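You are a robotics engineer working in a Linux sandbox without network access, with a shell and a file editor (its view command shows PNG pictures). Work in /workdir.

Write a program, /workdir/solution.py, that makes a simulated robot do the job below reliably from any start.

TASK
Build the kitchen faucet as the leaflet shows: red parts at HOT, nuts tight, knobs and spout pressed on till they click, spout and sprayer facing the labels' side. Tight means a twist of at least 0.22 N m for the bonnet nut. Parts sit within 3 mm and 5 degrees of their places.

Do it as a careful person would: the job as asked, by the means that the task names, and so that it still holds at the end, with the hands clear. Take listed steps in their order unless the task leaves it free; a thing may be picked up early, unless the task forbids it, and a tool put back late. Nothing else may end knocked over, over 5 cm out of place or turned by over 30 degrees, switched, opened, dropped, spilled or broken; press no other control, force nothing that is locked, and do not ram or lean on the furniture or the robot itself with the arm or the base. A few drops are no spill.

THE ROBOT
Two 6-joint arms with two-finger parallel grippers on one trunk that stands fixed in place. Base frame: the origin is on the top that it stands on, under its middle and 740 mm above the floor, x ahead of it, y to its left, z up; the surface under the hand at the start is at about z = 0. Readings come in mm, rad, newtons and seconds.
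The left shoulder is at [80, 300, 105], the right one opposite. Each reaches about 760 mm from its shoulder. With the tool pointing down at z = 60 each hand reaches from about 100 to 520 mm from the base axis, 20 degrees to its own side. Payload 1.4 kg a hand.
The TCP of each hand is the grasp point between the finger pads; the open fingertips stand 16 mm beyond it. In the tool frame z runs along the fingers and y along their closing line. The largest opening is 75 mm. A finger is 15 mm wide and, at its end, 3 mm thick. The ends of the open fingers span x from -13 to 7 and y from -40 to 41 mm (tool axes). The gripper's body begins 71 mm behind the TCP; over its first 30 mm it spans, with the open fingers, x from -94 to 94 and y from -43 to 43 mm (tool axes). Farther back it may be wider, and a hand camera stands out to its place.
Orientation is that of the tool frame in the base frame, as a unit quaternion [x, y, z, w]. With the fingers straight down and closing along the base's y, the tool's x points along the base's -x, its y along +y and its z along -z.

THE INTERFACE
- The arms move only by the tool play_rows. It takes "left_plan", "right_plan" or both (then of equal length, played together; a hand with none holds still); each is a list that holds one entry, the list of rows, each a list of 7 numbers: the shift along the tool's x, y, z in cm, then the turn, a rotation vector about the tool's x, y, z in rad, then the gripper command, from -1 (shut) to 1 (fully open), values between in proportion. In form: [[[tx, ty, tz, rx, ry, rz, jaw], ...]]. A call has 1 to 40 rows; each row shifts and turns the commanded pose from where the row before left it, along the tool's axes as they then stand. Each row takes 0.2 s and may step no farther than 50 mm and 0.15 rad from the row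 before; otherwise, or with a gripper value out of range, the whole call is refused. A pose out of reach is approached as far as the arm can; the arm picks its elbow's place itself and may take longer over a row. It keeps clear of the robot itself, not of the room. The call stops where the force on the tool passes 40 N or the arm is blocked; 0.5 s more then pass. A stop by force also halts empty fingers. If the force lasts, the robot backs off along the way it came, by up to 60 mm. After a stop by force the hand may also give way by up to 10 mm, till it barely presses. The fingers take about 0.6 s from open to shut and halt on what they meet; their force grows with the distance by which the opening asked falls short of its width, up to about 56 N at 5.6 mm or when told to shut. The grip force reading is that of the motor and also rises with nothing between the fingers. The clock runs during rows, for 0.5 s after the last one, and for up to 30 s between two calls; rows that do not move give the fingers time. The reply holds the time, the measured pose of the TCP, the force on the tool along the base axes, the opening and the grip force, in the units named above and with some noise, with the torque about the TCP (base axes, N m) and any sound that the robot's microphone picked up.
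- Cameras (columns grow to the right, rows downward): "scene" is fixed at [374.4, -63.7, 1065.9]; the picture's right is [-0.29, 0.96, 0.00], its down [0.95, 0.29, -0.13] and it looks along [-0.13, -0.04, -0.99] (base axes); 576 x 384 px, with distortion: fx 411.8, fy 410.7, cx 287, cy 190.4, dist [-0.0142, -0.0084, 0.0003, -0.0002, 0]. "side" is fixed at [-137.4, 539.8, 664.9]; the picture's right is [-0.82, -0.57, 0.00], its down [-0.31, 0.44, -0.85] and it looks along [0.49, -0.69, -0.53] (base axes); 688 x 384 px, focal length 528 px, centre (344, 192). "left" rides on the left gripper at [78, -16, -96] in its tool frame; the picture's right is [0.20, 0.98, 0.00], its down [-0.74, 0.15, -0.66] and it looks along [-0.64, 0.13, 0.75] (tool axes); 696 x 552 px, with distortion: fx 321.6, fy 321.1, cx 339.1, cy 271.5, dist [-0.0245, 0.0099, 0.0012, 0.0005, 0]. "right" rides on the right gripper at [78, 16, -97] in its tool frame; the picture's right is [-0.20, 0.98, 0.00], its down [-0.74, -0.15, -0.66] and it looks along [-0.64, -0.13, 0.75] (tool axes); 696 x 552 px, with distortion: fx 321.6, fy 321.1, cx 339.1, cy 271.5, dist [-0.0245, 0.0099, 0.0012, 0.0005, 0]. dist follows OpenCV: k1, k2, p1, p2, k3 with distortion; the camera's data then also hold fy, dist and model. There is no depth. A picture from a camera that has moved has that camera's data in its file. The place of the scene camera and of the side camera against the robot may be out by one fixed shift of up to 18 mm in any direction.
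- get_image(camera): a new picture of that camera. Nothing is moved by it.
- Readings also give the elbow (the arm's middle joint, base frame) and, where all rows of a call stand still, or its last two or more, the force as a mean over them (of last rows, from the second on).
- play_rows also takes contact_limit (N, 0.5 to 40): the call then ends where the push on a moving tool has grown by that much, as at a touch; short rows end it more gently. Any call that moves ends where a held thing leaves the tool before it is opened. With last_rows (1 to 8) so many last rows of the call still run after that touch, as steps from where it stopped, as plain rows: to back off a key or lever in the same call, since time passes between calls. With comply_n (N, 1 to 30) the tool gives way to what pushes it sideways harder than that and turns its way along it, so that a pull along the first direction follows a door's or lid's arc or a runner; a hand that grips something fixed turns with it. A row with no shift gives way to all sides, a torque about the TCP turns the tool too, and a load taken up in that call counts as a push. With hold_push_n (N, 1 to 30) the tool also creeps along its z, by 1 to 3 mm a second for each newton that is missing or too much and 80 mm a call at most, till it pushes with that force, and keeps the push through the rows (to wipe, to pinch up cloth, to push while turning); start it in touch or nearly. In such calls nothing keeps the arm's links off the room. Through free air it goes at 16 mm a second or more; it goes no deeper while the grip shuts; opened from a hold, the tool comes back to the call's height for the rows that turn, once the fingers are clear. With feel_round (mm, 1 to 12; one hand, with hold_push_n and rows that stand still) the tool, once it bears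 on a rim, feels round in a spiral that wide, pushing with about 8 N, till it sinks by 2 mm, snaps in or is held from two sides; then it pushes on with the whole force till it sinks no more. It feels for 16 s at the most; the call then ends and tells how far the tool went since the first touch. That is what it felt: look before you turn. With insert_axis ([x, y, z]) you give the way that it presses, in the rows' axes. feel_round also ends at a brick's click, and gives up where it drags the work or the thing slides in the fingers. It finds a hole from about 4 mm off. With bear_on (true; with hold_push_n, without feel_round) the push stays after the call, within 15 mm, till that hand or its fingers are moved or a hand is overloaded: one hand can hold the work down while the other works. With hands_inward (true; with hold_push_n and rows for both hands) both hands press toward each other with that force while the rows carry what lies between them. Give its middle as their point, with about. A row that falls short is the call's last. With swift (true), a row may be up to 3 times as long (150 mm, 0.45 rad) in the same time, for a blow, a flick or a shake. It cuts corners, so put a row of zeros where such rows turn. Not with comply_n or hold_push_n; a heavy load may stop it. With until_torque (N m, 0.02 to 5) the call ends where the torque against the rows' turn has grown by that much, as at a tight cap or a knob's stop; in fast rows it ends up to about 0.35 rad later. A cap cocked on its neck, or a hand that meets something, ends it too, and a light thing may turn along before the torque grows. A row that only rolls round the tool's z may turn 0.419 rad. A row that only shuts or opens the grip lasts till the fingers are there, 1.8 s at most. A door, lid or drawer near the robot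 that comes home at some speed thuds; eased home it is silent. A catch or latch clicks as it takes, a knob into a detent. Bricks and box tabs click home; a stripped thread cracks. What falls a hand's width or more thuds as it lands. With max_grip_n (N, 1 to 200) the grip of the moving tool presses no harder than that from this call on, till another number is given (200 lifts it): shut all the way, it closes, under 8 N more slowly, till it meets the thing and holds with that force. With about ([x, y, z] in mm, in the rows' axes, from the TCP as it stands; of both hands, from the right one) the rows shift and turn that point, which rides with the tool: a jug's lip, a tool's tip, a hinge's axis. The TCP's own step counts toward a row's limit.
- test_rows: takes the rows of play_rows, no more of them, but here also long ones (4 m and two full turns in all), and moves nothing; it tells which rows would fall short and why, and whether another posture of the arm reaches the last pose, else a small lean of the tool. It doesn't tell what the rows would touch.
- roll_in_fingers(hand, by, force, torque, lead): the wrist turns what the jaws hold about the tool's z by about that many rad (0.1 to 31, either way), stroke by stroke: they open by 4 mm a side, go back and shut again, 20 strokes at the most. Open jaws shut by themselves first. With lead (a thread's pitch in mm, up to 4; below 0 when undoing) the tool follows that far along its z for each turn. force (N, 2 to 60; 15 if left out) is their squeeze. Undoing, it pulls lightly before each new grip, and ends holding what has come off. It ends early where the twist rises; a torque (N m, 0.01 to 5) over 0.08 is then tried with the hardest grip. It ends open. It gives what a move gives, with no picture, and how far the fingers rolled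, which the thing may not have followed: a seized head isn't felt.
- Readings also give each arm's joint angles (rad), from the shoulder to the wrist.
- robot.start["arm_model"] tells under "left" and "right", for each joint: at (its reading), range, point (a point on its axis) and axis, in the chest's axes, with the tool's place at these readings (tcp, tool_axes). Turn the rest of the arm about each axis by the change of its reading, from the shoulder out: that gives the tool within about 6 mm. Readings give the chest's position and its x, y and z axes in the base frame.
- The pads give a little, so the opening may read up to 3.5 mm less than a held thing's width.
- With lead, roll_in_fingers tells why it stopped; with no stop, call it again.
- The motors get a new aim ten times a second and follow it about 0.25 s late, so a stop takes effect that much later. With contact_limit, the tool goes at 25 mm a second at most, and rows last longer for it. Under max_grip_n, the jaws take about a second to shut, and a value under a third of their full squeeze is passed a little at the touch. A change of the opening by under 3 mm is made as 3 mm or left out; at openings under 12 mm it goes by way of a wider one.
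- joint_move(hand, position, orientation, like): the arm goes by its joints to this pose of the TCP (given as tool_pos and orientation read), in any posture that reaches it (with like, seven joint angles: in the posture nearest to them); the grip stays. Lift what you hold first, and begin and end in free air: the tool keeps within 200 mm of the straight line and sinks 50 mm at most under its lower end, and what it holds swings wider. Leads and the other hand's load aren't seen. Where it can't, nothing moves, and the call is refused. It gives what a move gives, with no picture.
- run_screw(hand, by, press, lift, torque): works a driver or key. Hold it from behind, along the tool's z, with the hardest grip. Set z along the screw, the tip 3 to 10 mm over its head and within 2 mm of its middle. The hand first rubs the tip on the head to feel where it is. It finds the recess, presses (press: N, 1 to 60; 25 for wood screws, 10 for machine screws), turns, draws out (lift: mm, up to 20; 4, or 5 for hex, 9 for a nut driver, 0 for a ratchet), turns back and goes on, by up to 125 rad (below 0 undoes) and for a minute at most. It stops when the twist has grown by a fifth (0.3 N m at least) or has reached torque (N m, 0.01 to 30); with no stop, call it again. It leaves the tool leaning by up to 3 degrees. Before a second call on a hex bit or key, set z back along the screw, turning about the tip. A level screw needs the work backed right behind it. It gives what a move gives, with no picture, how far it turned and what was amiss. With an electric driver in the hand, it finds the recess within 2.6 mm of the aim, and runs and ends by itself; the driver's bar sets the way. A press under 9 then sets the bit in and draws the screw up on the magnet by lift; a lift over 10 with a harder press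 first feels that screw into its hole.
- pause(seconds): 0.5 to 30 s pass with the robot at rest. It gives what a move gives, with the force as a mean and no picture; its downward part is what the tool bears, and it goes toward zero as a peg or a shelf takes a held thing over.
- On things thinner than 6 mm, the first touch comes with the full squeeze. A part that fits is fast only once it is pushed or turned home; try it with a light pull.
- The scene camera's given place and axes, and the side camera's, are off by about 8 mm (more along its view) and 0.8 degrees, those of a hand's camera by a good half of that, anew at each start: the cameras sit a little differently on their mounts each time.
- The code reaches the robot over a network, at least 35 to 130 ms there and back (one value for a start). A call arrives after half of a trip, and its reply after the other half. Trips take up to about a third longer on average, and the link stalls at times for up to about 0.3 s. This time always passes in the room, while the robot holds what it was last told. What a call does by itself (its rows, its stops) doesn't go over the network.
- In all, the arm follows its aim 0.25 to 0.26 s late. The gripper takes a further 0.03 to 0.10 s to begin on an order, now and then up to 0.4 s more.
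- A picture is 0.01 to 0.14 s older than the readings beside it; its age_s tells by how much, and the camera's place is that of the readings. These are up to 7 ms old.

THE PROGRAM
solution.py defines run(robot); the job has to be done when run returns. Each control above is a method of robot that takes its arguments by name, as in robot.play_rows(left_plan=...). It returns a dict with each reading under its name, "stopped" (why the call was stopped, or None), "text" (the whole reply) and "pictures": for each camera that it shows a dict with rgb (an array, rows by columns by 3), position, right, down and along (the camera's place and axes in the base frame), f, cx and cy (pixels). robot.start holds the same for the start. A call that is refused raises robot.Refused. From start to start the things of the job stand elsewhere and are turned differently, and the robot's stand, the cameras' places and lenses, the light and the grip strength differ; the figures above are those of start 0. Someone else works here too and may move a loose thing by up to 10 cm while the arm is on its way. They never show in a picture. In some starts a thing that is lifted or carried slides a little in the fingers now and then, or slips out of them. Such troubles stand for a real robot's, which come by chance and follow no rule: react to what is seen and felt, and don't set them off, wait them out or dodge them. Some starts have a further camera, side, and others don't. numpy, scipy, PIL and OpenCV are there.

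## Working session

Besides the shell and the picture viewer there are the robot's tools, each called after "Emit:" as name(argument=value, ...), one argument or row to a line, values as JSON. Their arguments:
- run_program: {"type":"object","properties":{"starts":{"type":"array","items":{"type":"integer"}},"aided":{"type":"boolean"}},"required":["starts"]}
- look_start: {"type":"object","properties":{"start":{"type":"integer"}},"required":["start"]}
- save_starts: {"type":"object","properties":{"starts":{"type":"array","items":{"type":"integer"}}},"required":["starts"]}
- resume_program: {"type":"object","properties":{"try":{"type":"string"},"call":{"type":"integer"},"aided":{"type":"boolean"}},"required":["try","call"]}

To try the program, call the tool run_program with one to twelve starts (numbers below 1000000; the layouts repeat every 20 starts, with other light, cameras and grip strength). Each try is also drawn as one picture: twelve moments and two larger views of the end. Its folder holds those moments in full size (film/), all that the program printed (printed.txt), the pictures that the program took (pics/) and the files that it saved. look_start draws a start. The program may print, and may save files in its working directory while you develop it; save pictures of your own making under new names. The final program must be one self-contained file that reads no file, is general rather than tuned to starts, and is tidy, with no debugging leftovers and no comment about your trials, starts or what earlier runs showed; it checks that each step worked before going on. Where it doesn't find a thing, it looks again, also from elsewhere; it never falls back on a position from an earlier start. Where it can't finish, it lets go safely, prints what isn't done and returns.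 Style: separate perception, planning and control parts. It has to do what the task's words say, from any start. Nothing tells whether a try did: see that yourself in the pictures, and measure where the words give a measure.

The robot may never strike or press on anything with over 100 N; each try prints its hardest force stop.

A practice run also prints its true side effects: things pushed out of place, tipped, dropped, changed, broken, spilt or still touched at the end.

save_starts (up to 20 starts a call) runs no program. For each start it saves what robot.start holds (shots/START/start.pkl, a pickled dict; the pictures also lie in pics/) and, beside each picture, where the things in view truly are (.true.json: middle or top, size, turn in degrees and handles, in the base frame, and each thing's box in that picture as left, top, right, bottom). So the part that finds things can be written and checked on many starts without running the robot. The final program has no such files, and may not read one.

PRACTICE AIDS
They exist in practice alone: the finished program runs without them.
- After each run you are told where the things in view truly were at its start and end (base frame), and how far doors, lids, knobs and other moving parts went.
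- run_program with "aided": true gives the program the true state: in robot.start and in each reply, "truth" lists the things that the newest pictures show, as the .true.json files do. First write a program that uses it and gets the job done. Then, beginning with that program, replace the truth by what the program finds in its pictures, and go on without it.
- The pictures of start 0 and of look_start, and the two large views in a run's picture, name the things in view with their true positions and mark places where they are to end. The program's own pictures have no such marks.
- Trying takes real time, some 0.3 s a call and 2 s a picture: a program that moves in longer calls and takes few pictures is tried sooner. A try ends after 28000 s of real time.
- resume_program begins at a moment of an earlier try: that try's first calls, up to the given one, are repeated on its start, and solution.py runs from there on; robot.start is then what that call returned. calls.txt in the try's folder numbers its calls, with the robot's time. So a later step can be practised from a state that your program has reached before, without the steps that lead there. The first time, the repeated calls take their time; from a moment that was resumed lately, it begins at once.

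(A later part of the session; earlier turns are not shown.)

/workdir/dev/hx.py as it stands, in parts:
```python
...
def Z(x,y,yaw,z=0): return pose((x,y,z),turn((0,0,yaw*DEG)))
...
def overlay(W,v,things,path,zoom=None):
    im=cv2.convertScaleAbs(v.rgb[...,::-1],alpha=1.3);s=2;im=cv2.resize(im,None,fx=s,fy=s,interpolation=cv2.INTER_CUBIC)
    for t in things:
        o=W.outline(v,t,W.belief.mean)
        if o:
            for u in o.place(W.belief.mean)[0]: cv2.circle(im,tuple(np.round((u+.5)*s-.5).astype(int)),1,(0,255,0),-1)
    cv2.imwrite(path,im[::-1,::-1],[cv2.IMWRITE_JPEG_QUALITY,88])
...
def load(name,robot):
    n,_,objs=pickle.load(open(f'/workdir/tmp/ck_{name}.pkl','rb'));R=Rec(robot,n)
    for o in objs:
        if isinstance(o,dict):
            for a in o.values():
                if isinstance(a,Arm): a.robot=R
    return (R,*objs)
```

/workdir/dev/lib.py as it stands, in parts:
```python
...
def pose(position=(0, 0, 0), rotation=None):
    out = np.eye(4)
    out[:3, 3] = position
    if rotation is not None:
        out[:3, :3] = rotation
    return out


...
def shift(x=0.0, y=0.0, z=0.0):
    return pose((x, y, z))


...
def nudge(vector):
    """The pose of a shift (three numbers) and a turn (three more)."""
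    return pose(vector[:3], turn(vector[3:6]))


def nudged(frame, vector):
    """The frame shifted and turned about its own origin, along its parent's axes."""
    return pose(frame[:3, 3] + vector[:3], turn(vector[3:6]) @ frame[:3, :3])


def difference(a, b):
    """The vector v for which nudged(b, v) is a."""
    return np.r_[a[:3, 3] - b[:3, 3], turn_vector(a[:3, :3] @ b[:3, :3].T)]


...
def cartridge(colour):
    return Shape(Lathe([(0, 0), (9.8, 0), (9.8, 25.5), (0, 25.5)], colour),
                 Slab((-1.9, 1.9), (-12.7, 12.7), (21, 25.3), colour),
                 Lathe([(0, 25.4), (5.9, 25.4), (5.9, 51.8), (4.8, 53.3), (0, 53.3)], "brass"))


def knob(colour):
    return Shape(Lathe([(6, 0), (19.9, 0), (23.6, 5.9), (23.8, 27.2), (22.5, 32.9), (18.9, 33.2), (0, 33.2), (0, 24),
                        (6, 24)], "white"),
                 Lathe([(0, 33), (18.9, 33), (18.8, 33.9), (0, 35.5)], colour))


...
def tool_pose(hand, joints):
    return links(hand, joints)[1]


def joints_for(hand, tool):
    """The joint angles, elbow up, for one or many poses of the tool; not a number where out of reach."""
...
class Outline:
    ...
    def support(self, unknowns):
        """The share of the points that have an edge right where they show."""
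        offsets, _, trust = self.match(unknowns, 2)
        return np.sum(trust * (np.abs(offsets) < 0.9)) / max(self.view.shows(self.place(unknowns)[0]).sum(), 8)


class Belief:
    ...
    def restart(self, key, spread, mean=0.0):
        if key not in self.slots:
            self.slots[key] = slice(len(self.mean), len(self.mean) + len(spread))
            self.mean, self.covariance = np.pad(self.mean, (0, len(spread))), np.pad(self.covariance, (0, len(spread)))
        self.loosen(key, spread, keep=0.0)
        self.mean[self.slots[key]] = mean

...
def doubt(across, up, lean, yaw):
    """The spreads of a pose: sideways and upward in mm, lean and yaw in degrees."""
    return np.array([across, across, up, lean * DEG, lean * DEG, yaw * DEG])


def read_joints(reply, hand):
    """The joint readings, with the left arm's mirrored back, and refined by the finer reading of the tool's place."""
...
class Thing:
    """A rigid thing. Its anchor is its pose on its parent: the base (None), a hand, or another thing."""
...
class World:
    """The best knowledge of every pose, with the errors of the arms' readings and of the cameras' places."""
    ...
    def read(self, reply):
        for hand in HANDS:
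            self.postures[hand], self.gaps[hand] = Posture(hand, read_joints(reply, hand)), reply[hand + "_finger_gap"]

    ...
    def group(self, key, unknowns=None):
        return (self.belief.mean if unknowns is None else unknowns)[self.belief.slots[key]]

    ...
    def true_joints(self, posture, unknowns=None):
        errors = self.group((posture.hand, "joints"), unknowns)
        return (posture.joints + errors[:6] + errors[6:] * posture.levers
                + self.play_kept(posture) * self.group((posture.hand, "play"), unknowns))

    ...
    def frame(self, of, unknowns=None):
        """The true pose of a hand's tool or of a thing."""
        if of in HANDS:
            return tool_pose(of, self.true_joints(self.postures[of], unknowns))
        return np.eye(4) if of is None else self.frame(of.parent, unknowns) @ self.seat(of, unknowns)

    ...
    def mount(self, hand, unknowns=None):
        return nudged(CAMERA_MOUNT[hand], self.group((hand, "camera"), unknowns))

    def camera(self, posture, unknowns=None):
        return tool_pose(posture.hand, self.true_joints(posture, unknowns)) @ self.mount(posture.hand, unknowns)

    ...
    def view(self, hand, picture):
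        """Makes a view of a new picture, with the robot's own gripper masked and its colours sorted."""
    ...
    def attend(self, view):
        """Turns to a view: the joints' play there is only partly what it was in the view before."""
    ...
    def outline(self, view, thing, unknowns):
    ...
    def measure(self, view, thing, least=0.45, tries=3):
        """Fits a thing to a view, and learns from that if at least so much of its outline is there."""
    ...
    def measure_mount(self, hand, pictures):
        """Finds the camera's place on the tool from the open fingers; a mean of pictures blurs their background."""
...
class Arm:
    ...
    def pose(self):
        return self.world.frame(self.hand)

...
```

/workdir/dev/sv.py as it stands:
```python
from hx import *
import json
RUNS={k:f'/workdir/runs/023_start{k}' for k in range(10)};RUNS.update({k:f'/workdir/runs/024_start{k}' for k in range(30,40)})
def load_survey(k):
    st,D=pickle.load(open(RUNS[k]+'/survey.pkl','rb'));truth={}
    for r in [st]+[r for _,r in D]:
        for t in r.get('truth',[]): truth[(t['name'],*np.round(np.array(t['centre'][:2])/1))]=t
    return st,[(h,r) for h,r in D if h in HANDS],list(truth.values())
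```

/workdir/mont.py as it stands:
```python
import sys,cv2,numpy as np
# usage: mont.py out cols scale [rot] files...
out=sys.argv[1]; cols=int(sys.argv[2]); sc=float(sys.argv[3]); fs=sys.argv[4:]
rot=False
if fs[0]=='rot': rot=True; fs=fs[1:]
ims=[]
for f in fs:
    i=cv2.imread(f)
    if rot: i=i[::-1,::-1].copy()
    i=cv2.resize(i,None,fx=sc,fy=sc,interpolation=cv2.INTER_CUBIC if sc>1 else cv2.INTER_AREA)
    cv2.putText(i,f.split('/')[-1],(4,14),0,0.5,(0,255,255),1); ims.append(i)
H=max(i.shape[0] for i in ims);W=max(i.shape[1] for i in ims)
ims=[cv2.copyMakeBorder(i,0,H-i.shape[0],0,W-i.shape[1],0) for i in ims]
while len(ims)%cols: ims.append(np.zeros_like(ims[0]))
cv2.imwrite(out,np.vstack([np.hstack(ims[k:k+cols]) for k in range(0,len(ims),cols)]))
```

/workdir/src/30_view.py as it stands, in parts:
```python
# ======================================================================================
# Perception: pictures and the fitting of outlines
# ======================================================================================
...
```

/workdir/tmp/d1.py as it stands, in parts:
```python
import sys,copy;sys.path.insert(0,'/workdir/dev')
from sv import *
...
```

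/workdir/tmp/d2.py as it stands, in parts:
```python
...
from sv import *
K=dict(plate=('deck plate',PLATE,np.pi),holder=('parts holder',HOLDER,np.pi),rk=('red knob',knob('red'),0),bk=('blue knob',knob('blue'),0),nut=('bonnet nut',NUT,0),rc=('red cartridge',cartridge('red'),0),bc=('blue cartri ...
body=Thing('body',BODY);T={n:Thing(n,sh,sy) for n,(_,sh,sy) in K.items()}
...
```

```bash
cd /workdir; cat > tmp/d4.py <<'E'
import sys,copy;sys.path.insert(0,'/workdir/dev')
from sv import *
k=int(sys.argv[1]);body=Thing('body',BODY)
st,D,truth=load_survey(k);W=World(st)
print([W.measure_mount(h,[r['pictures'][h] for g,r in D if g==h]) for h in HANDS],[W.group((h,'camera'))*[1,1,1,57,57,57] for h in HANDS])
V=[W.view(h,r['pictures'][h]) for h,r in D];V=[V[i] for i in (5,4,6,7,0,1,2,3)]
W.put(body,Z(*map(float,sys.argv[2:5])),doubt(25,.05,.05,4))
for v in V:
    f=W.measure(v,body);h=v.posture.hand;print(h,np.round(f,2),W.frame(body)[:2,3],W.group((h,'joints'))/DEG,W.group((h,'play'))/DEG)
sh={'deck plate':PLATE,'red knob':knob('red'),'blue knob':knob('blue'),'bonnet nut':NUT,'spout ring':RING,'red cartridge':cartridge('red'),'blue cartridge':cartridge('red'),'parts holder':HOLDER}
for t in truth:
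    if t['name'] in sh: W.put(Thing('',sh[t['name']]),Z(*t['centre'][:2],t['yaw']-90*(t['name']!='parts holder')),doubt(1,1,1,1))
for i,v in enumerate(V): W.attend(v);overlay(W,v,W.things,f'tmp/v{i}.jpg')
E
python3 tmp/d4.py 3 325 -45 0; python3 mont.py tmp/a.png 3 0.42 tmp/v[012457].jpg
```

```text
[np.float64(0.9335136413574219), np.float64(0.9232219287327358)] [array([-2.14,  2.53,  5.93,  0.13, -0.14, -0.14]), array([ 1.95, -3.31,  4.34,  0.06, -0.07,  0.08])]
right [0.76 0.65 0.95] [334.99 -53.16] [ 0.59 -1.69 -1.19 -2.52  1.61 -2.61  0.    0.36  0.38  0.46  0.52  0.  ] [ 0.01 -0.   -0.   -0.01  0.01 -0.01]
right [0.76 0.74 1.  ] [341.51 -48.57] [ 0.38  0.02 -1.45 -3.58  0.18 -4.48  0.    0.49  0.36  0.44  0.5   0.  ] [-0.05  0.01  0.   -0.02 -0.    0.01]
right [0.86 0.71 0.78] [339.89 -48.33] [ 0.37  0.09 -1.59 -3.21 -0.02 -5.08  0.    0.5   0.34  0.46  0.5   0.  ] [ 0.04 -0.    0.01  0.05 -0.   -0.01]
right [0.8  0.54 0.28] [339.78 -48.31] [ 0.36  0.07 -1.57 -3.2  -0.04 -5.13  0.    0.5   0.35  0.46  0.5   0.  ] [ 0.02 -0.    0.    0.   -0.   -0.01]
left [0.57 0.79 0.89] [336.7  -45.09] [ 1.32  0.85  0.32  0.77 -1.84 -0.38  0.    0.57  0.53  0.51  0.52  0.  ] [ 0.01  0.    0.    0.   -0.01 -0.  ]
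left [0.46 0.69 0.63] [330.84 -38.18] [ 1.13 -0.22  0.69  1.39 -1.74 -2.08  0.    0.48  0.56  0.52  0.52  0.  ] [-0.15  0.    0.01  0.05  0.05 -0.01]
left [0.6  0.74 0.69] [328.62 -35.89] [ 1.64 -0.17  0.36  2.16 -1.42 -2.43  0.    0.48  0.53  0.52  0.51  0.  ] [ 0.12 -0.   -0.    0.02  0.1  -0.12]
left [0.52 0.73 0.26] [328.3  -35.83] [ 1.58 -0.38  0.61  2.   -1.47 -2.6   0.    0.46  0.55  0.51  0.51  0.  ] [ 0.08 -0.   -0.01 -0.02  0.04 -0.07]
```

View /workdir/tmp/a.png

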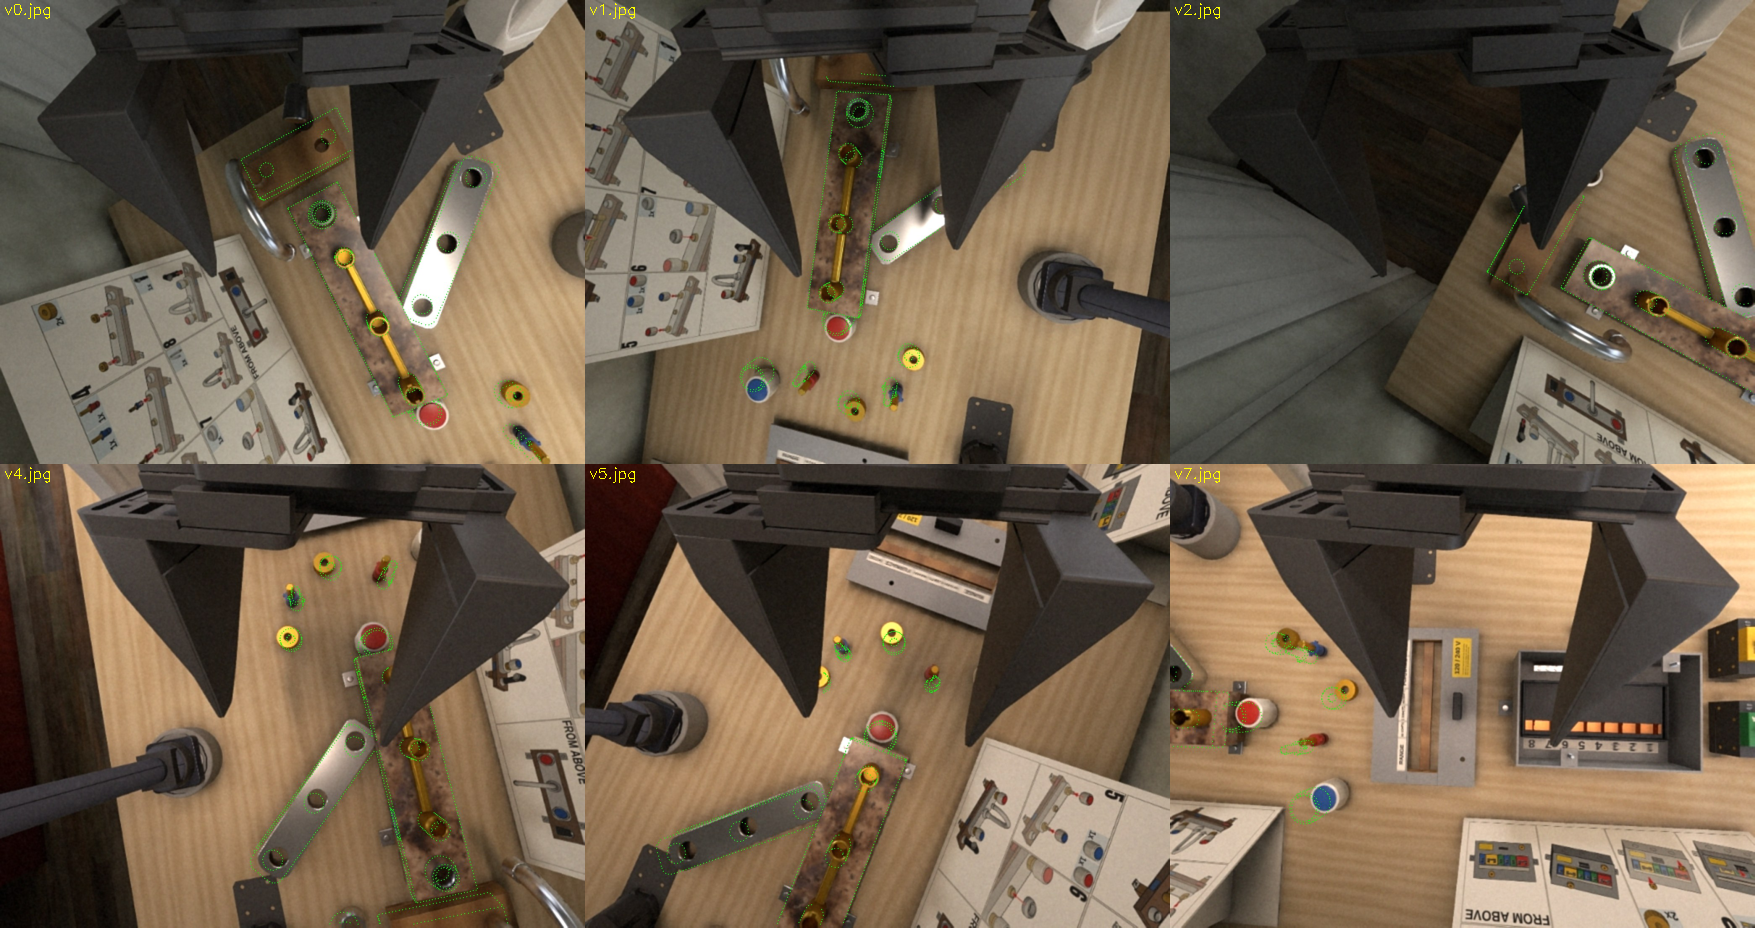

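```bash
cd /workdir; cat >> dev/sv.py <<'E'
BODYXY={0:(375,-195),1:(375,-195),2:(375,-95),3:(325,-45),4:(375,-45),5:(375,-95),6:(375,-95),7:(375,-295),8:(375,5),9:(375,-95),10:(325,-145),11:(375,-45),12:(375,5),13:(325,-145),14:(375,-95),15:(325,-95),16:(375,-45),17:(375,-95),18:(375,-45),19:(375,-195)}
def true_things(k,truth):
    sh={'deck plate':(PLATE,-90),'red knob':(knob('red'),0),'blue knob':(knob('blue'),0),'bonnet nut':(NUT,0),'spout ring':(RING,0),'red cartridge':(cartridge('red'),90),'blue cartridge':(cartridge('blue'),90),'parts holder':(HOLDER,0)}
    out=[('body',BODY,Z(*BODYXY[k%20],0))]
    for t in truth:
        n=t['name']
        if n in sh: out.append((n,sh[n][0],Z(*t['centre'][:2],t['yaw']+sh[n][1])))
        if n=='side sprayer': out.append((n,SPRAYER,Z(*t['centre'][:2],t['yaw']+90,t['foot_top_z'][0])@shift(x=5.5)))
        if n=='spout': out.append((n,SPOUT,Z(*t['centre'][:2],t['yaw']+90,7)@shift(x=59)))
    return out
E
cat > tmp/d5.py <<'E'
import sys,copy;sys.path.insert(0,'/workdir/dev')
from sv import *
res={}
World.PLAY=np.full(6,1.0)*DEG;World.OFFSETS=np.full(6,2.5)*DEG
for k in list(RUNS)[int(sys.argv[1])::2]:
    st,D,truth=load_survey(k);W=World(st)
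    [W.measure_mount(h,[r['pictures'][h] for g,r in D if g==h]) for h in HANDS]
    V=[W.view(h,r['pictures'][h]) for h,r in D];V=[V[i] for i in (5,4,6,7,0,1,2,3)]
    for n,sh,F in true_things(k,truth): W.put(Thing(n,sh),F,doubt(.5,.05,.05,.5) if n not in('spout','side sprayer') else doubt(2,1,1,1))
    for i,v in enumerate(V):
        W.attend(v);ts=[t for t in W.things if t.name not in('spout','side sprayer','spout ring')]
        ts.sort(key=lambda t:(t.name!='body',t.name!='deck plate'))
        f=[W.measure(v,t) for t in ts];f=np.array(f);h=v.posture.hand
        res[k,i]=(h,v.posture.joints,v.posture.levers,W.true_joints(v.posture)-v.posture.joints,f[:,0]@f[:,2]/f[:,2].sum(),f[:,2].sum(),W.camera(v.posture))
pickle.dump(res,open(f'tmp/cal{sys.argv[1]}.pkl','wb'))
E
export OMP_NUM_THREADS=1 OPENBLAS_NUM_THREADS=1; python3 tmp/d5.py 0 & python3 tmp/d5.py 1; wait; python3 - <<'E'
import pickle,numpy as np
np.set_printoptions(precision=2,suppress=True,linewidth=200)
res={};[res.update(pickle.load(open(f'/workdir/tmp/cal{i}.pkl','rb'))) for i in (0,1)]
ks=sorted({k for k,i in res})
for k in (0,3):
    for i in range(8): r=res[k,i];print(k,r[0],np.degrees(r[3]),round(r[4],2),round(r[5],1))
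print('levers',res[0,0][2],res[0,4][2])
for idx in ((0,1),(5,6)):
    M=np.array([np.mean([np.degrees(res[k,i][3]) for i in idx],0) for k in ks]);print(idx,'mean',M.mean(0),'std',M.std(0))
    Dd=np.array([np.degrees(res[k,idx[0]][3]-res[k,idx[1]][3]) for k in ks]);print('   diff mean',Dd.mean(0),'std',Dd.std(0))
print(np.array([res[k,0][4] for k in ks]),np.array([res[k,5][4] for k in ks]))
E
```

```text
0 right [ 0.51 -0.49  0.25 -0.6   0.61 -1.43] 0.81 7.7
0 right [ 0.38 -0.31  0.19 -0.86  0.92 -1.38] 0.84 6.0
0 right [ 0.13 -0.6   0.37 -0.44  0.31 -1.9 ] 0.83 6.0
0 right [-0.04 -0.43  0.35 -0.38  0.18 -2.06] 0.71 2.4
0 left [ 0.9   0.38  0.41  1.14 -0.24  2.45] 0.8 5.6
0 left [-0.07  0.43  0.29  0.61 -0.06  1.59] 0.81 6.8
0 left [-0.45  0.47  0.36  0.48  0.26  0.94] 0.83 5.3
0 left [-0.16 -0.22  0.65  0.78  0.71  0.79] 0.82 2.2
3 right [ 0.39 -3.62  1.45 -2.84 -0.25 -4.85] 0.64 5.3
3 right [ 2.35 -2.13  1.07 -4.31  0.67 -2.4 ] 0.73 7.6
3 right [-0.51 -2.19  0.07 -1.31  0.34 -6.13] 0.75 2.1
3 right [ 0.05 -1.21 -1.11 -1.43  0.94 -6.65] 0.57 1.3
3 left [ 0.87  1.54 -0.2   2.57 -1.41 -0.03] 0.31 7.2
3 left [-0.14  1.7  -0.94  2.19 -0.55 -1.95] 0.8 5.9
3 left [-1.    1.05 -0.27  1.49 -0.09 -3.31] 0.84 6.4
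3 left [-1.37  0.25  0.72  1.51  0.24 -4.02] 0.86 6.5
levers [0.   0.72 0.87 0.14 0.1  0.  ] [ 0.    0.72  0.87  0.14 -0.1  -0.  ]
(0, 1) mean [ 0.1  -0.57  0.07 -0.25  0.21 -0.21] std [0.7  1.1  0.74 1.43 1.16 2.03]
   diff mean [-0.38 -0.34  0.05  0.33 -0.44 -0.6 ] std [0.7  0.78 0.55 0.59 0.38 0.84]
(5, 6) mean [ 0.24  0.07  0.01  0.5   0.24 -0.13] std [0.68 1.28 0.58 1.18 1.01 2.02]
   diff mean [-0.08  0.02 -0.02  0.02 -0.38  0.09] std [0.61 0.53 0.72 0.74 0.28 0.87]
[0.81 0.8  0.79 0.64 0.72 0.84 0.76 0.82 0.88 0.64 0.82 0.79 0.69 0.86 0.8  0.73 0.69 0.82 0.51 0.83] [0.81 0.64 0.78 0.8  0.79 0.76 0.84 0.85 0.79 0.8  0.84 0.84 0.71 0.79 0.84 0.78 0.78 0.83 0.81 0.77]
```

```bash
cd /workdir; cat > tmp/d6.py <<'E'
import sys,copy;sys.path.insert(0,'/workdir/dev')
from sv import *
# free camera pose per view against the true things
class Free(World):
    def camera(s,p,x=None): return nudged(p.base,s.group((p.hand,'play'),x))
res={}
for k in list(RUNS)[int(sys.argv[1])::2]:
    st,D,truth=load_survey(k);W0=World(st)
    [W0.measure_mount(h,[r['pictures'][h] for g,r in D if g==h]) for h in HANDS]
    V=[W0.view(h,r['pictures'][h]) for h,r in D]
    for i,v in enumerate(V):
        h=v.posture.hand;W=Free(st);v.posture.base=v.camera;W.looked_from[h]=v.posture
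        TT=[]
        for n,sh,F in true_things(k,truth):
            t=Thing(n,sh) if n not in globals().setdefault('CACHE',{}) else copy.copy(CACHE[n]);CACHE[n]=t
            W.put(t,F,doubt(.4,.05,.05,.3) if n not in('spout','side sprayer') else doubt(2,1,1,1))
        ts=[t for t in W.things if t.name not in('spout','side sprayer','spout ring')]
        best=None;m0,c0=W.belief.mean.copy(),W.belief.covariance.copy()
        for first in [t for t in ts if t.name in('body','deck plate','red knob','parts holder')]:
            W.belief.mean,W.belief.covariance=m0.copy(),c0.copy();W.belief.restart((h,'play'),doubt(8,8,3,3))
            if W.measure(v,first).share<.3: continue
            order=sorted(ts,key=lambda t:np.linalg.norm((W.frame(t)-W.frame(first))[:2,3]))
            for rep in range(2):
                for t in order[1-rep:]: W.measure(v,t,tries=2)
                os_=[o for t in ts for o in [W.outline(v,t,W.belief.mean)] if o]
                x=W.belief.mean.copy();W.belief.mean,W.belief.covariance=m0.copy(),c0.copy();W.belief.restart((h,'play'),doubt(8,8,3,3))
                if os_: W.belief.mean,W.belief.covariance=W.belief.fit(os_,(4,3,2),x)
            if not os_: continue
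            sup=np.average([o.support(W.belief.mean) for o in os_],weights=[o.share for o in os_])
            sl=W.belief.slots[h,'play']
            if best is None or sup>best[0]: best=(sup,sum(o.share for o in os_),W.camera(v.posture),W.belief.covariance[sl,sl].copy())
            if sup>.76: break
        if best: res[k,i]=(h,v.posture.joints,W0.mount(h),*best)
pickle.dump(res,open(f'tmp/cal{sys.argv[1]}.pkl','wb'))
E
cat > tmp/d7.py <<'E'
import sys;sys.path.insert(0,'/workdir/dev')
from sv import *
from scipy.optimize import least_squares
res={};[res.update(pickle.load(open(f'/workdir/tmp/cal{i}.pkl','rb'))) for i in (0,1)]
ks=sorted({k for k,i in res})
def fit(rs,use):
    h=rs[0][0]
    def f(x):
        out=[]
        for _,q,M,sup,sh,C,cov in rs:
            q=q+x[:6]*DEG;q[0]+=x[12]*DEG*q[0];B=pose(SHOULDER[h])@nudge(np.r_[x[6:9],x[9:11]*DEG,0])@pose(-SHOULDER[h])
            P_=B@tool_pose(h,q)@M;d=difference(P_,C)
            out.append(np.linalg.solve(np.linalg.cholesky(cov+np.diag(doubt(.4,.4,.08,.08)**2)),d))
        return np.r_[np.concatenate(out),x/np.r_[[2]*6,use]]
    s=least_squares(f,np.zeros(13));return s.x,np.sum(s.fun[:-13]**2)/len(rs)
e=1e-3
for name,use in dict(plain=[e]*7,shift=[8,8,8,e,e,e,e],tilt=[e,e,e,1.5,1.5,e,e],gain=[e]*6+[2],shifttilt=[8,8,8,1.5,1.5,e,e],all=[8,8,8,1.5,1.5,e,2]).items():
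    X=[];c=[]
    for k in ks:
        for h in HANDS:
            rs=[r for (kk,i),r in res.items() if kk==k and r[0]==h and r[3]>.72 and r[4]>2.5]
            if len(rs)>=3: x,cc=fit(rs,use);X.append(x);c.append(cc)
    print(name,len(c),'chi2/view',np.percentile(c,[25,50,75,100]),'\n   mean',np.mean(X,0),'\n   std ',np.std(X,0))
E
export OMP_NUM_THREADS=1 OPENBLAS_NUM_THREADS=1; time (python3 tmp/d6.py 0 & python3 tmp/d6.py 1; wait); python3 tmp/d7.py
```

```text
plain 36 chi2/view [ 21.55  33.54  57.91 179.47] 
   mean [-0.16  0.14 -0.07  0.37 -0.05 -0.37  0.   -0.    0.    0.   -0.    0.   -0.  ] 
   std  [0.72 0.91 0.48 1.21 1.12 2.21 0.   0.   0.   0.   0.   0.   0.  ]
shift 36 chi2/view [ 5.99  9.19 12.79 33.1 ] 
   mean [-0.   -0.13  0.2   0.48  0.02 -0.14  1.94 -0.18  0.12  0.   -0.    0.   -0.  ] 
   std  [0.59 0.3  0.79 1.42 1.02 2.51 8.32 2.37 1.3  0.   0.   0.   0.  ]
tilt 36 chi2/view [ 12.09  24.77  41.71 133.73] 
   mean [-0.1   0.29  0.4   0.06 -0.04 -0.36  0.   -0.    0.    0.04 -0.79 -0.   -0.  ] 
   std  [0.73 0.97 0.42 1.06 1.14 2.14 0.   0.   0.   0.28 0.59 0.   0.  ]
gain 36 chi2/view [ 17.52  28.3   50.85 121.3 ] 
   mean [-0.27  0.26 -0.22  0.37 -0.13 -0.49  0.    0.    0.    0.   -0.    0.   -0.26] 
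   std  [0.69 1.04 0.58 1.2  1.08 2.19 0.   0.   0.   0.   0.   0.   0.38]
shifttilt 36 chi2/view [1.7  2.35 2.74 4.82] 
   mean [ 0.05  0.21  0.36  0.25  0.03 -0.13  1.12 -0.17 -0.5  -0.01 -0.75  0.   -0.  ] 
   std  [0.43 0.36 0.81 1.4  1.03 2.44 8.1  2.28 1.16 0.18 0.3  0.   0.  ]
all 36 chi2/view [0.98 1.37 1.65 2.79] 
   mean [-0.06  0.36  0.26  0.06 -0.03 -0.22  0.41  0.04 -0.43 -0.03 -0.75 -0.   -0.19] 
   std  [0.34 0.38 0.85 1.46 1.09 2.4  8.29 1.97 1.08 0.19 0.31 0.   0.11]
real	1m34.906s
user	2m56.238s
sys	0m0.952s
```

```bash
cd /workdir; cat >> tmp/d7.py <<'E'
print()
for k in ks:
    o=''
    for h in HANDS:
        rs=[r for (kk,i),r in res.items() if kk==k and r[0]==h and r[3]>.72 and r[4]>2.5]
        if len(rs)>=3: x,cc=fit(rs,[12,12,8,1.5,1.5,e,.3]);o+=f'{h[0]} {x[:6].round(1)} {x[6:9].round(1)} {x[9:11].round(2)} | '
    st=load_survey(k)[0];print(k,o,st['chest position'],st['chest axes'][0])
E
python3 tmp/d7.py | tail -20; python3 -c "
import pickle;s=pickle.load(open('/workdir/shots/3/start.pkl','rb'));print(s['arm_model']['right'])"
```

```text
0 l [-0.4 -0.3  1.   1.2 -0.4  1.2] [ 9.  -0.4 -1.7] [-0.33 -0.51] | r [ 0.   0.1  0.1 -0.4  0.6 -1.9] [-0.3  1.9 -1.2] [ 0.09 -0.6 ] |  [-0.1, -0.0, 105.1] [1.0, 0.0, 0.0]
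1 l [-0.6  0.6 -0.9 -2.1 -2.7 -0.4] [-10.   -2.1  -2.1] [-0.31 -0.4 ] | r [ 0.3  0.9 -0.3 -0.9  1.6  0.8] [-4.9  2.1 -0. ] [ 0.07 -0.89] |  [-0.1, 0.1, 105.0] [1.0, 0.0, 0.0]
2 l [ 0.2  0.1  0.9  1.3 -0.3 -0.3] [6.2 0.2 0. ] [-0.01 -0.88] | r [ 0.5  0.9 -0.6 -1.1  2.4 -4.3] [-7.9  4.9  0.8] [ 0.31 -0.8 ] |  [0.0, 0.1, 104.9] [1.0, 0.0, 0.0]
3 l [ 0.3 -0.1  1.7  2.8 -0.2 -1.6] [14.5 -1.2  1. ] [ 0.11 -0.87] |  [-0.0, 0.1, 105.0] [1.0, 0.0, 0.0]
4 l [ 0.6 -0.4  1.5  2.2  0.6 -2.4] [12.   1.3 -0.9] [-0.15 -0.82] | r [ 0.1  0.7 -0.8 -1.6  0.6 -2.8] [-9.4  1.6 -0.2] [-0.11 -0.55] |  [0.1, 0.0, 105.1] [1.0, 0.0, 0.0]
5 l [ 0.1  0.7 -0.6 -1.7 -1.  -2.2] [-10.    0.2  -2. ] [-0.02 -0.85] | r [-0.1  0.3  0.5  0.6 -0.   3.1] [ 1.6 -3.2  0.4] [-0.13 -0.8 ] |  [0.1, -0.0, 105.2] [1.0, 0.0, 0.0]
6 l [0.4 0.6 0.5 0.9 1.4 6.1] [ 3.4 -1.4  2. ] [-0.02 -0.69] | r [-0.6 -0.1  0.4  0.4 -1.4  0.9] [ 2.  -2.5 -0.9] [-0.11 -0.36] |  [-0.1, 0.0, 105.1] [1.0, 0.0, 0.0]
7 l [-0.1  0.7 -0.9 -2.3 -0.5 -1.9] [-11.2   0.2  -2.3] [-0.1  -0.74] | r [-0.3  0.6 -0.3 -1.2  0.  -0.9] [-5.7  1.2 -1.2] [ 0.03 -0.82] |  [-0.1, 0.1, 104.9] [1.0, 0.0, 0.0]
8 l [-0.3  0.5  0.7  0.5 -1.  -2.1] [ 4.2  0.3 -1. ] [-0.05 -1.25] | r [-0.2  0.4  1.4  1.9 -0.9 -1.3] [11.3  0.1  1. ] [-0.14 -1.25] |  [-0.1, 0.1, 105.1] [1.0, 0.0, 0.0]
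9 l [-0.1  0.   0.6  0.9  0.4 -2.2] [4.2 2.9 0.1] [ 0.07 -0.69] | r [-0.1  0.8  0.4 -0.1 -0.6  2.5] [ 0.3 -2.9 -1.1] [-0.01 -1.45] |  [0.1, -0.0, 104.9] [1.0, 0.0, 0.0]
30 l [ 0.1  0.2  0.4  0.3 -0.1  2.9] [ 1.1 -0.9 -0.6] [-0.03 -0.48] | r [-0.3  0.8  0.9  1.3 -0.6  1.2] [ 6.7 -2.1  1.3] [-0.38 -1.24] |  [-0.1, 0.1, 105.0] [1.0, 0.0, 0.0]
31 l [ 0.3  0.   1.4  2.2  0.9 -0.8] [12.4  1.   0.5] [ 0.45 -1.02] | r [-0.   0.6 -0.5 -1.4  1.8  1. ] [-7.5  2.  -1.8] [ 0.18 -0.68] |  [-0.2, -0.1, 105.0] [1.0, 0.0, 0.0]
32 l [ 0.4  0.4  0.7  0.7  1.2 -4.2] [ 5.6  4.4 -0.2] [ 0.07 -1.12] |  [0.1, -0.1, 105.0] [1.0, 0.0, 0.0]
33 l [ 0.1 -0.1  1.2  1.5  1.3  2.4] [ 9.1  0.1 -0.8] [-0.12 -0.74] | r [-1.   0.1 -0.1 -0.3 -2.   1.3] [-0.4 -2.1 -0.7] [-0.28 -0.4 ] |  [0.1, -0.0, 105.0] [1.0, 0.0, 0.0]
34 l [-0.1  0.1  0.1 -0.4  0.1  0.2] [ 0.  -0.  -1.7] [ 0.07 -0.58] |  [-0.2, -0.2, 104.9] [1.0, 0.0, 0.0]
35 l [ 0.1  0.1  1.5  2.2  0.4 -1.8] [13.1  0.6  0.7] [-0.07 -0.88] | r [-0.3  0.  -0.7 -1.6 -1.   0.8] [-8.6 -3.4 -2. ] [-0.15 -0.17] |  [0.1, -0.2, 104.9] [1.0, 0.0, 0.0]
36 l [-0.1  0.7 -1.3 -2.5 -0.8 -0.1] [-14.5  -0.5  -1.3] [-0.04 -0.09] | r [-0.   0.5  0.6  0.1 -0.1 -5. ] [ 2.7  2.4 -1.5] [ 0.01 -1.21] |  [-0.1, 0.0, 105.0] [1.0, 0.0, 0.0]
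37 l [ 0.2 -0.2  1.7  2.5  0.9  0.8] [13.5  1.5  0.1] [ 0.43 -0.79] | r [ 0.   1.3 -1.1 -1.8  0.9  3. ] [-13.4  -1.5   1.3] [ 0.03 -0.8 ] |  [0.0, 0.0, 104.9] [1.0, 0.0, 0.0]
38 l [ 0.1  0.2  0.4  0.5 -0.   2.8] [ 1.9 -2.3  0.1] [-0.32 -0.42] |  [0.2, -0.1, 105.1] [1.0, 0.0, 0.0]
39 l [ 0.3  0.2 -0.6 -1.2 -1.1 -3.2] [-10.2  -1.   -0.5] [ 0.1  -0.31] | r [-0.5  0.5 -0.1 -0.2 -0.9  1.3] [-2.7 -1.5 -0.1] [-0.15 -0.75] |  [0.0, -0.0, 104.9] [1.0, 0.0, 0.0]
{'at': [-0.2892, 0.44174, 0.0, 1.2795, 1.43885, 1.56905, -0.27681], 'range': [[-2.58309, 3.01942], [-1.53589, 2.05949], [0.0, 0.0], [0.03491, 3.05433], [-1.53589, 1.53589], [0.03491, 3.10669], [-2.05949, 2.05949]], 'point': [[60.0, -300.0, -40.9], [79.2, -305.7, 0.0], [79.2, -305.7, 0.0], [187.4, -337.9, 238.7], [428.2, -409.5, 261.3], [464.7, -420.4, 186.6], [426.2, -408.9, 152.0]], 'axis': [[0.0, 0.0, 1.0], [0.2851, 0.9585, 0.0], [0.0, 0.0, 0.0], [0.2851, 0.9585, 0.0], [0.2851, 0.9585, 0.0], [-0.9583, 0.2851, 0.0185], [-0.0172, 0.007, -0.9998]], 'slides': [False, False, False, False, False, False, False], 'tcp': [380.0, -407.4, 21.8], 'tool_axes': [[-0.9998, 0.0123, 0.0173], [0.0124, 0.9999, 0.0068], [-0.0172, 0.007, -0.9998]]}
```

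```bash
cd /workdir; python3 - <<'E'
src=open('/workdir/tmp/d7.py').read();exec(src[:src.index('e=1e-3')]);e=1e-3
X=[]
for k in ks:
    for h in HANDS:
        rs=[r for (kk,i),r in res.items() if kk==k and r[0]==h and r[3]>.72 and r[4]>2.5]
        if len(rs)>=3: X.append((h,fit(rs,[12,12,8,1.5,1.5,e,.3])[0],read_joints(load_survey(k)[0],h)))
def err(h,x,q):
    qq=q+x[:6]*DEG;B=pose(SHOULDER[h])@nudge(np.r_[x[6:9],x[9:11]*DEG,0])@pose(-SHOULDER[h])
    return difference(B@tool_pose(h,qq),tool_pose(h,q))*[1,1,1,57.3,57.3,57.3]
E_=np.array([err(h,x,q) for h,x,q in X]);print('start',E_.mean(0),E_.std(0))
for r,sw,z,p in ((340,0,120,0),(300,0,50,0),(380,0,50,0),(250,0,50,0),(340,20,50,0),(340,40,50,0),(340,-20,50,0),(450,20,50,30)):
    E_=np.array([err(h,x,joints_for(h,P([60+r*np.cos(sw*DEG),SIDE[h]*(300-r*np.sin(sw*DEG)),z],-SIDE[h]*sw,p)))*[1,SIDE[h],1,SIDE[h],1,SIDE[h]] for h,x,q in X]);print(r,sw,z,p,E_.mean(0),E_.std(0))
M=np.array([x[:11]*(np.array([-1,1,1,1,-1,-1,1,-1,1,-1,1]) if h=='left' else 1) for h,x,q in X]);print(M.mean(0),M.std(0));print(np.corrcoef(M.T).round(1))
E
```

```text
start [-0.98 -0.48  1.16 -0.07 -0.06  0.16] [1.58 1.81 1.19 0.96 1.94 2.5 ]
340 0 120 0 [-0.97  0.75  1.29  0.05 -0.05  0.3 ] [1.6  1.12 1.1  0.98 1.92 2.48]
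300 0 50 0 [-0.87  0.69  1.05  0.05 -0.05  0.3 ] [2.22 1.1  1.   0.98 1.92 2.48]
380 0 50 0 [-0.7   0.83  1.58  0.05 -0.05  0.3 ] [1.8  1.14 1.32 0.98 1.92 2.48]
250 0 50 0 [-0.91  0.6   0.71  0.05 -0.05  0.3 ] [2.35 1.15 0.88 0.98 1.92 2.48]
340 20 50 0 [-0.48  1.42  1.03  0.28 -0.11  0.3 ] [1.9  3.1  0.96 0.84 2.01 2.48]
340 40 50 0 [ 0.05  1.93  0.25  0.49 -0.24  0.3 ] [1.6  6.26 0.88 1.16 1.9  2.48]
340 -20 50 0 [-0.87  0.03  1.08 -0.19 -0.08  0.29] [1.66 4.05 1.32 1.41 1.63 2.48]
450 20 50 30 [-0.5   1.65  0.96  0.19 -0.07  0.29] [1.68 3.32 3.71 1.35 2.   2.17]
[-0.1   0.34  0.27  0.08  0.04  0.18  0.5  -0.17 -0.45 -0.01 -0.75] [0.3  0.38 0.84 1.46 1.08 2.4  8.32 2.   1.09 0.19 0.31]
[[ 1.   0.3 -0.3 -0.3  0.8 -0.2 -0.3  0.5 -0.2  0.6 -0. ]
 [ 0.3  1.  -0.6 -0.6  0.5 -0.  -0.7  0.2  0.1  0.2 -0.2]
 [-0.3 -0.6  1.   1.  -0.5 -0.   1.  -0.2  0.4 -0.3 -0.5]
 [-0.3 -0.6  1.   1.  -0.5 -0.   1.  -0.2  0.5 -0.3 -0.4]
 [ 0.8  0.5 -0.5 -0.5  1.  -0.  -0.6  0.6 -0.2  0.6  0.1]
 [-0.2 -0.  -0.  -0.  -0.   1.  -0.1 -0.7 -0.1 -0.3 -0.1]
 [-0.3 -0.7  1.   1.  -0.6 -0.1  1.  -0.2  0.4 -0.3 -0.4]
 [ 0.5  0.2 -0.2 -0.2  0.6 -0.7 -0.2  1.  -0.   0.5  0.1]
 [-0.2  0.1  0.4  0.5 -0.2 -0.1  0.4 -0.   1.  -0.3 -0.3]
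 [ 0.6  0.2 -0.3 -0.3  0.6 -0.3 -0.3  0.5 -0.3  1.   0.2]
 [-0.  -0.2 -0.5 -0.4  0.1 -0.1 -0.4  0.1 -0.3  0.2  1. ]]
```

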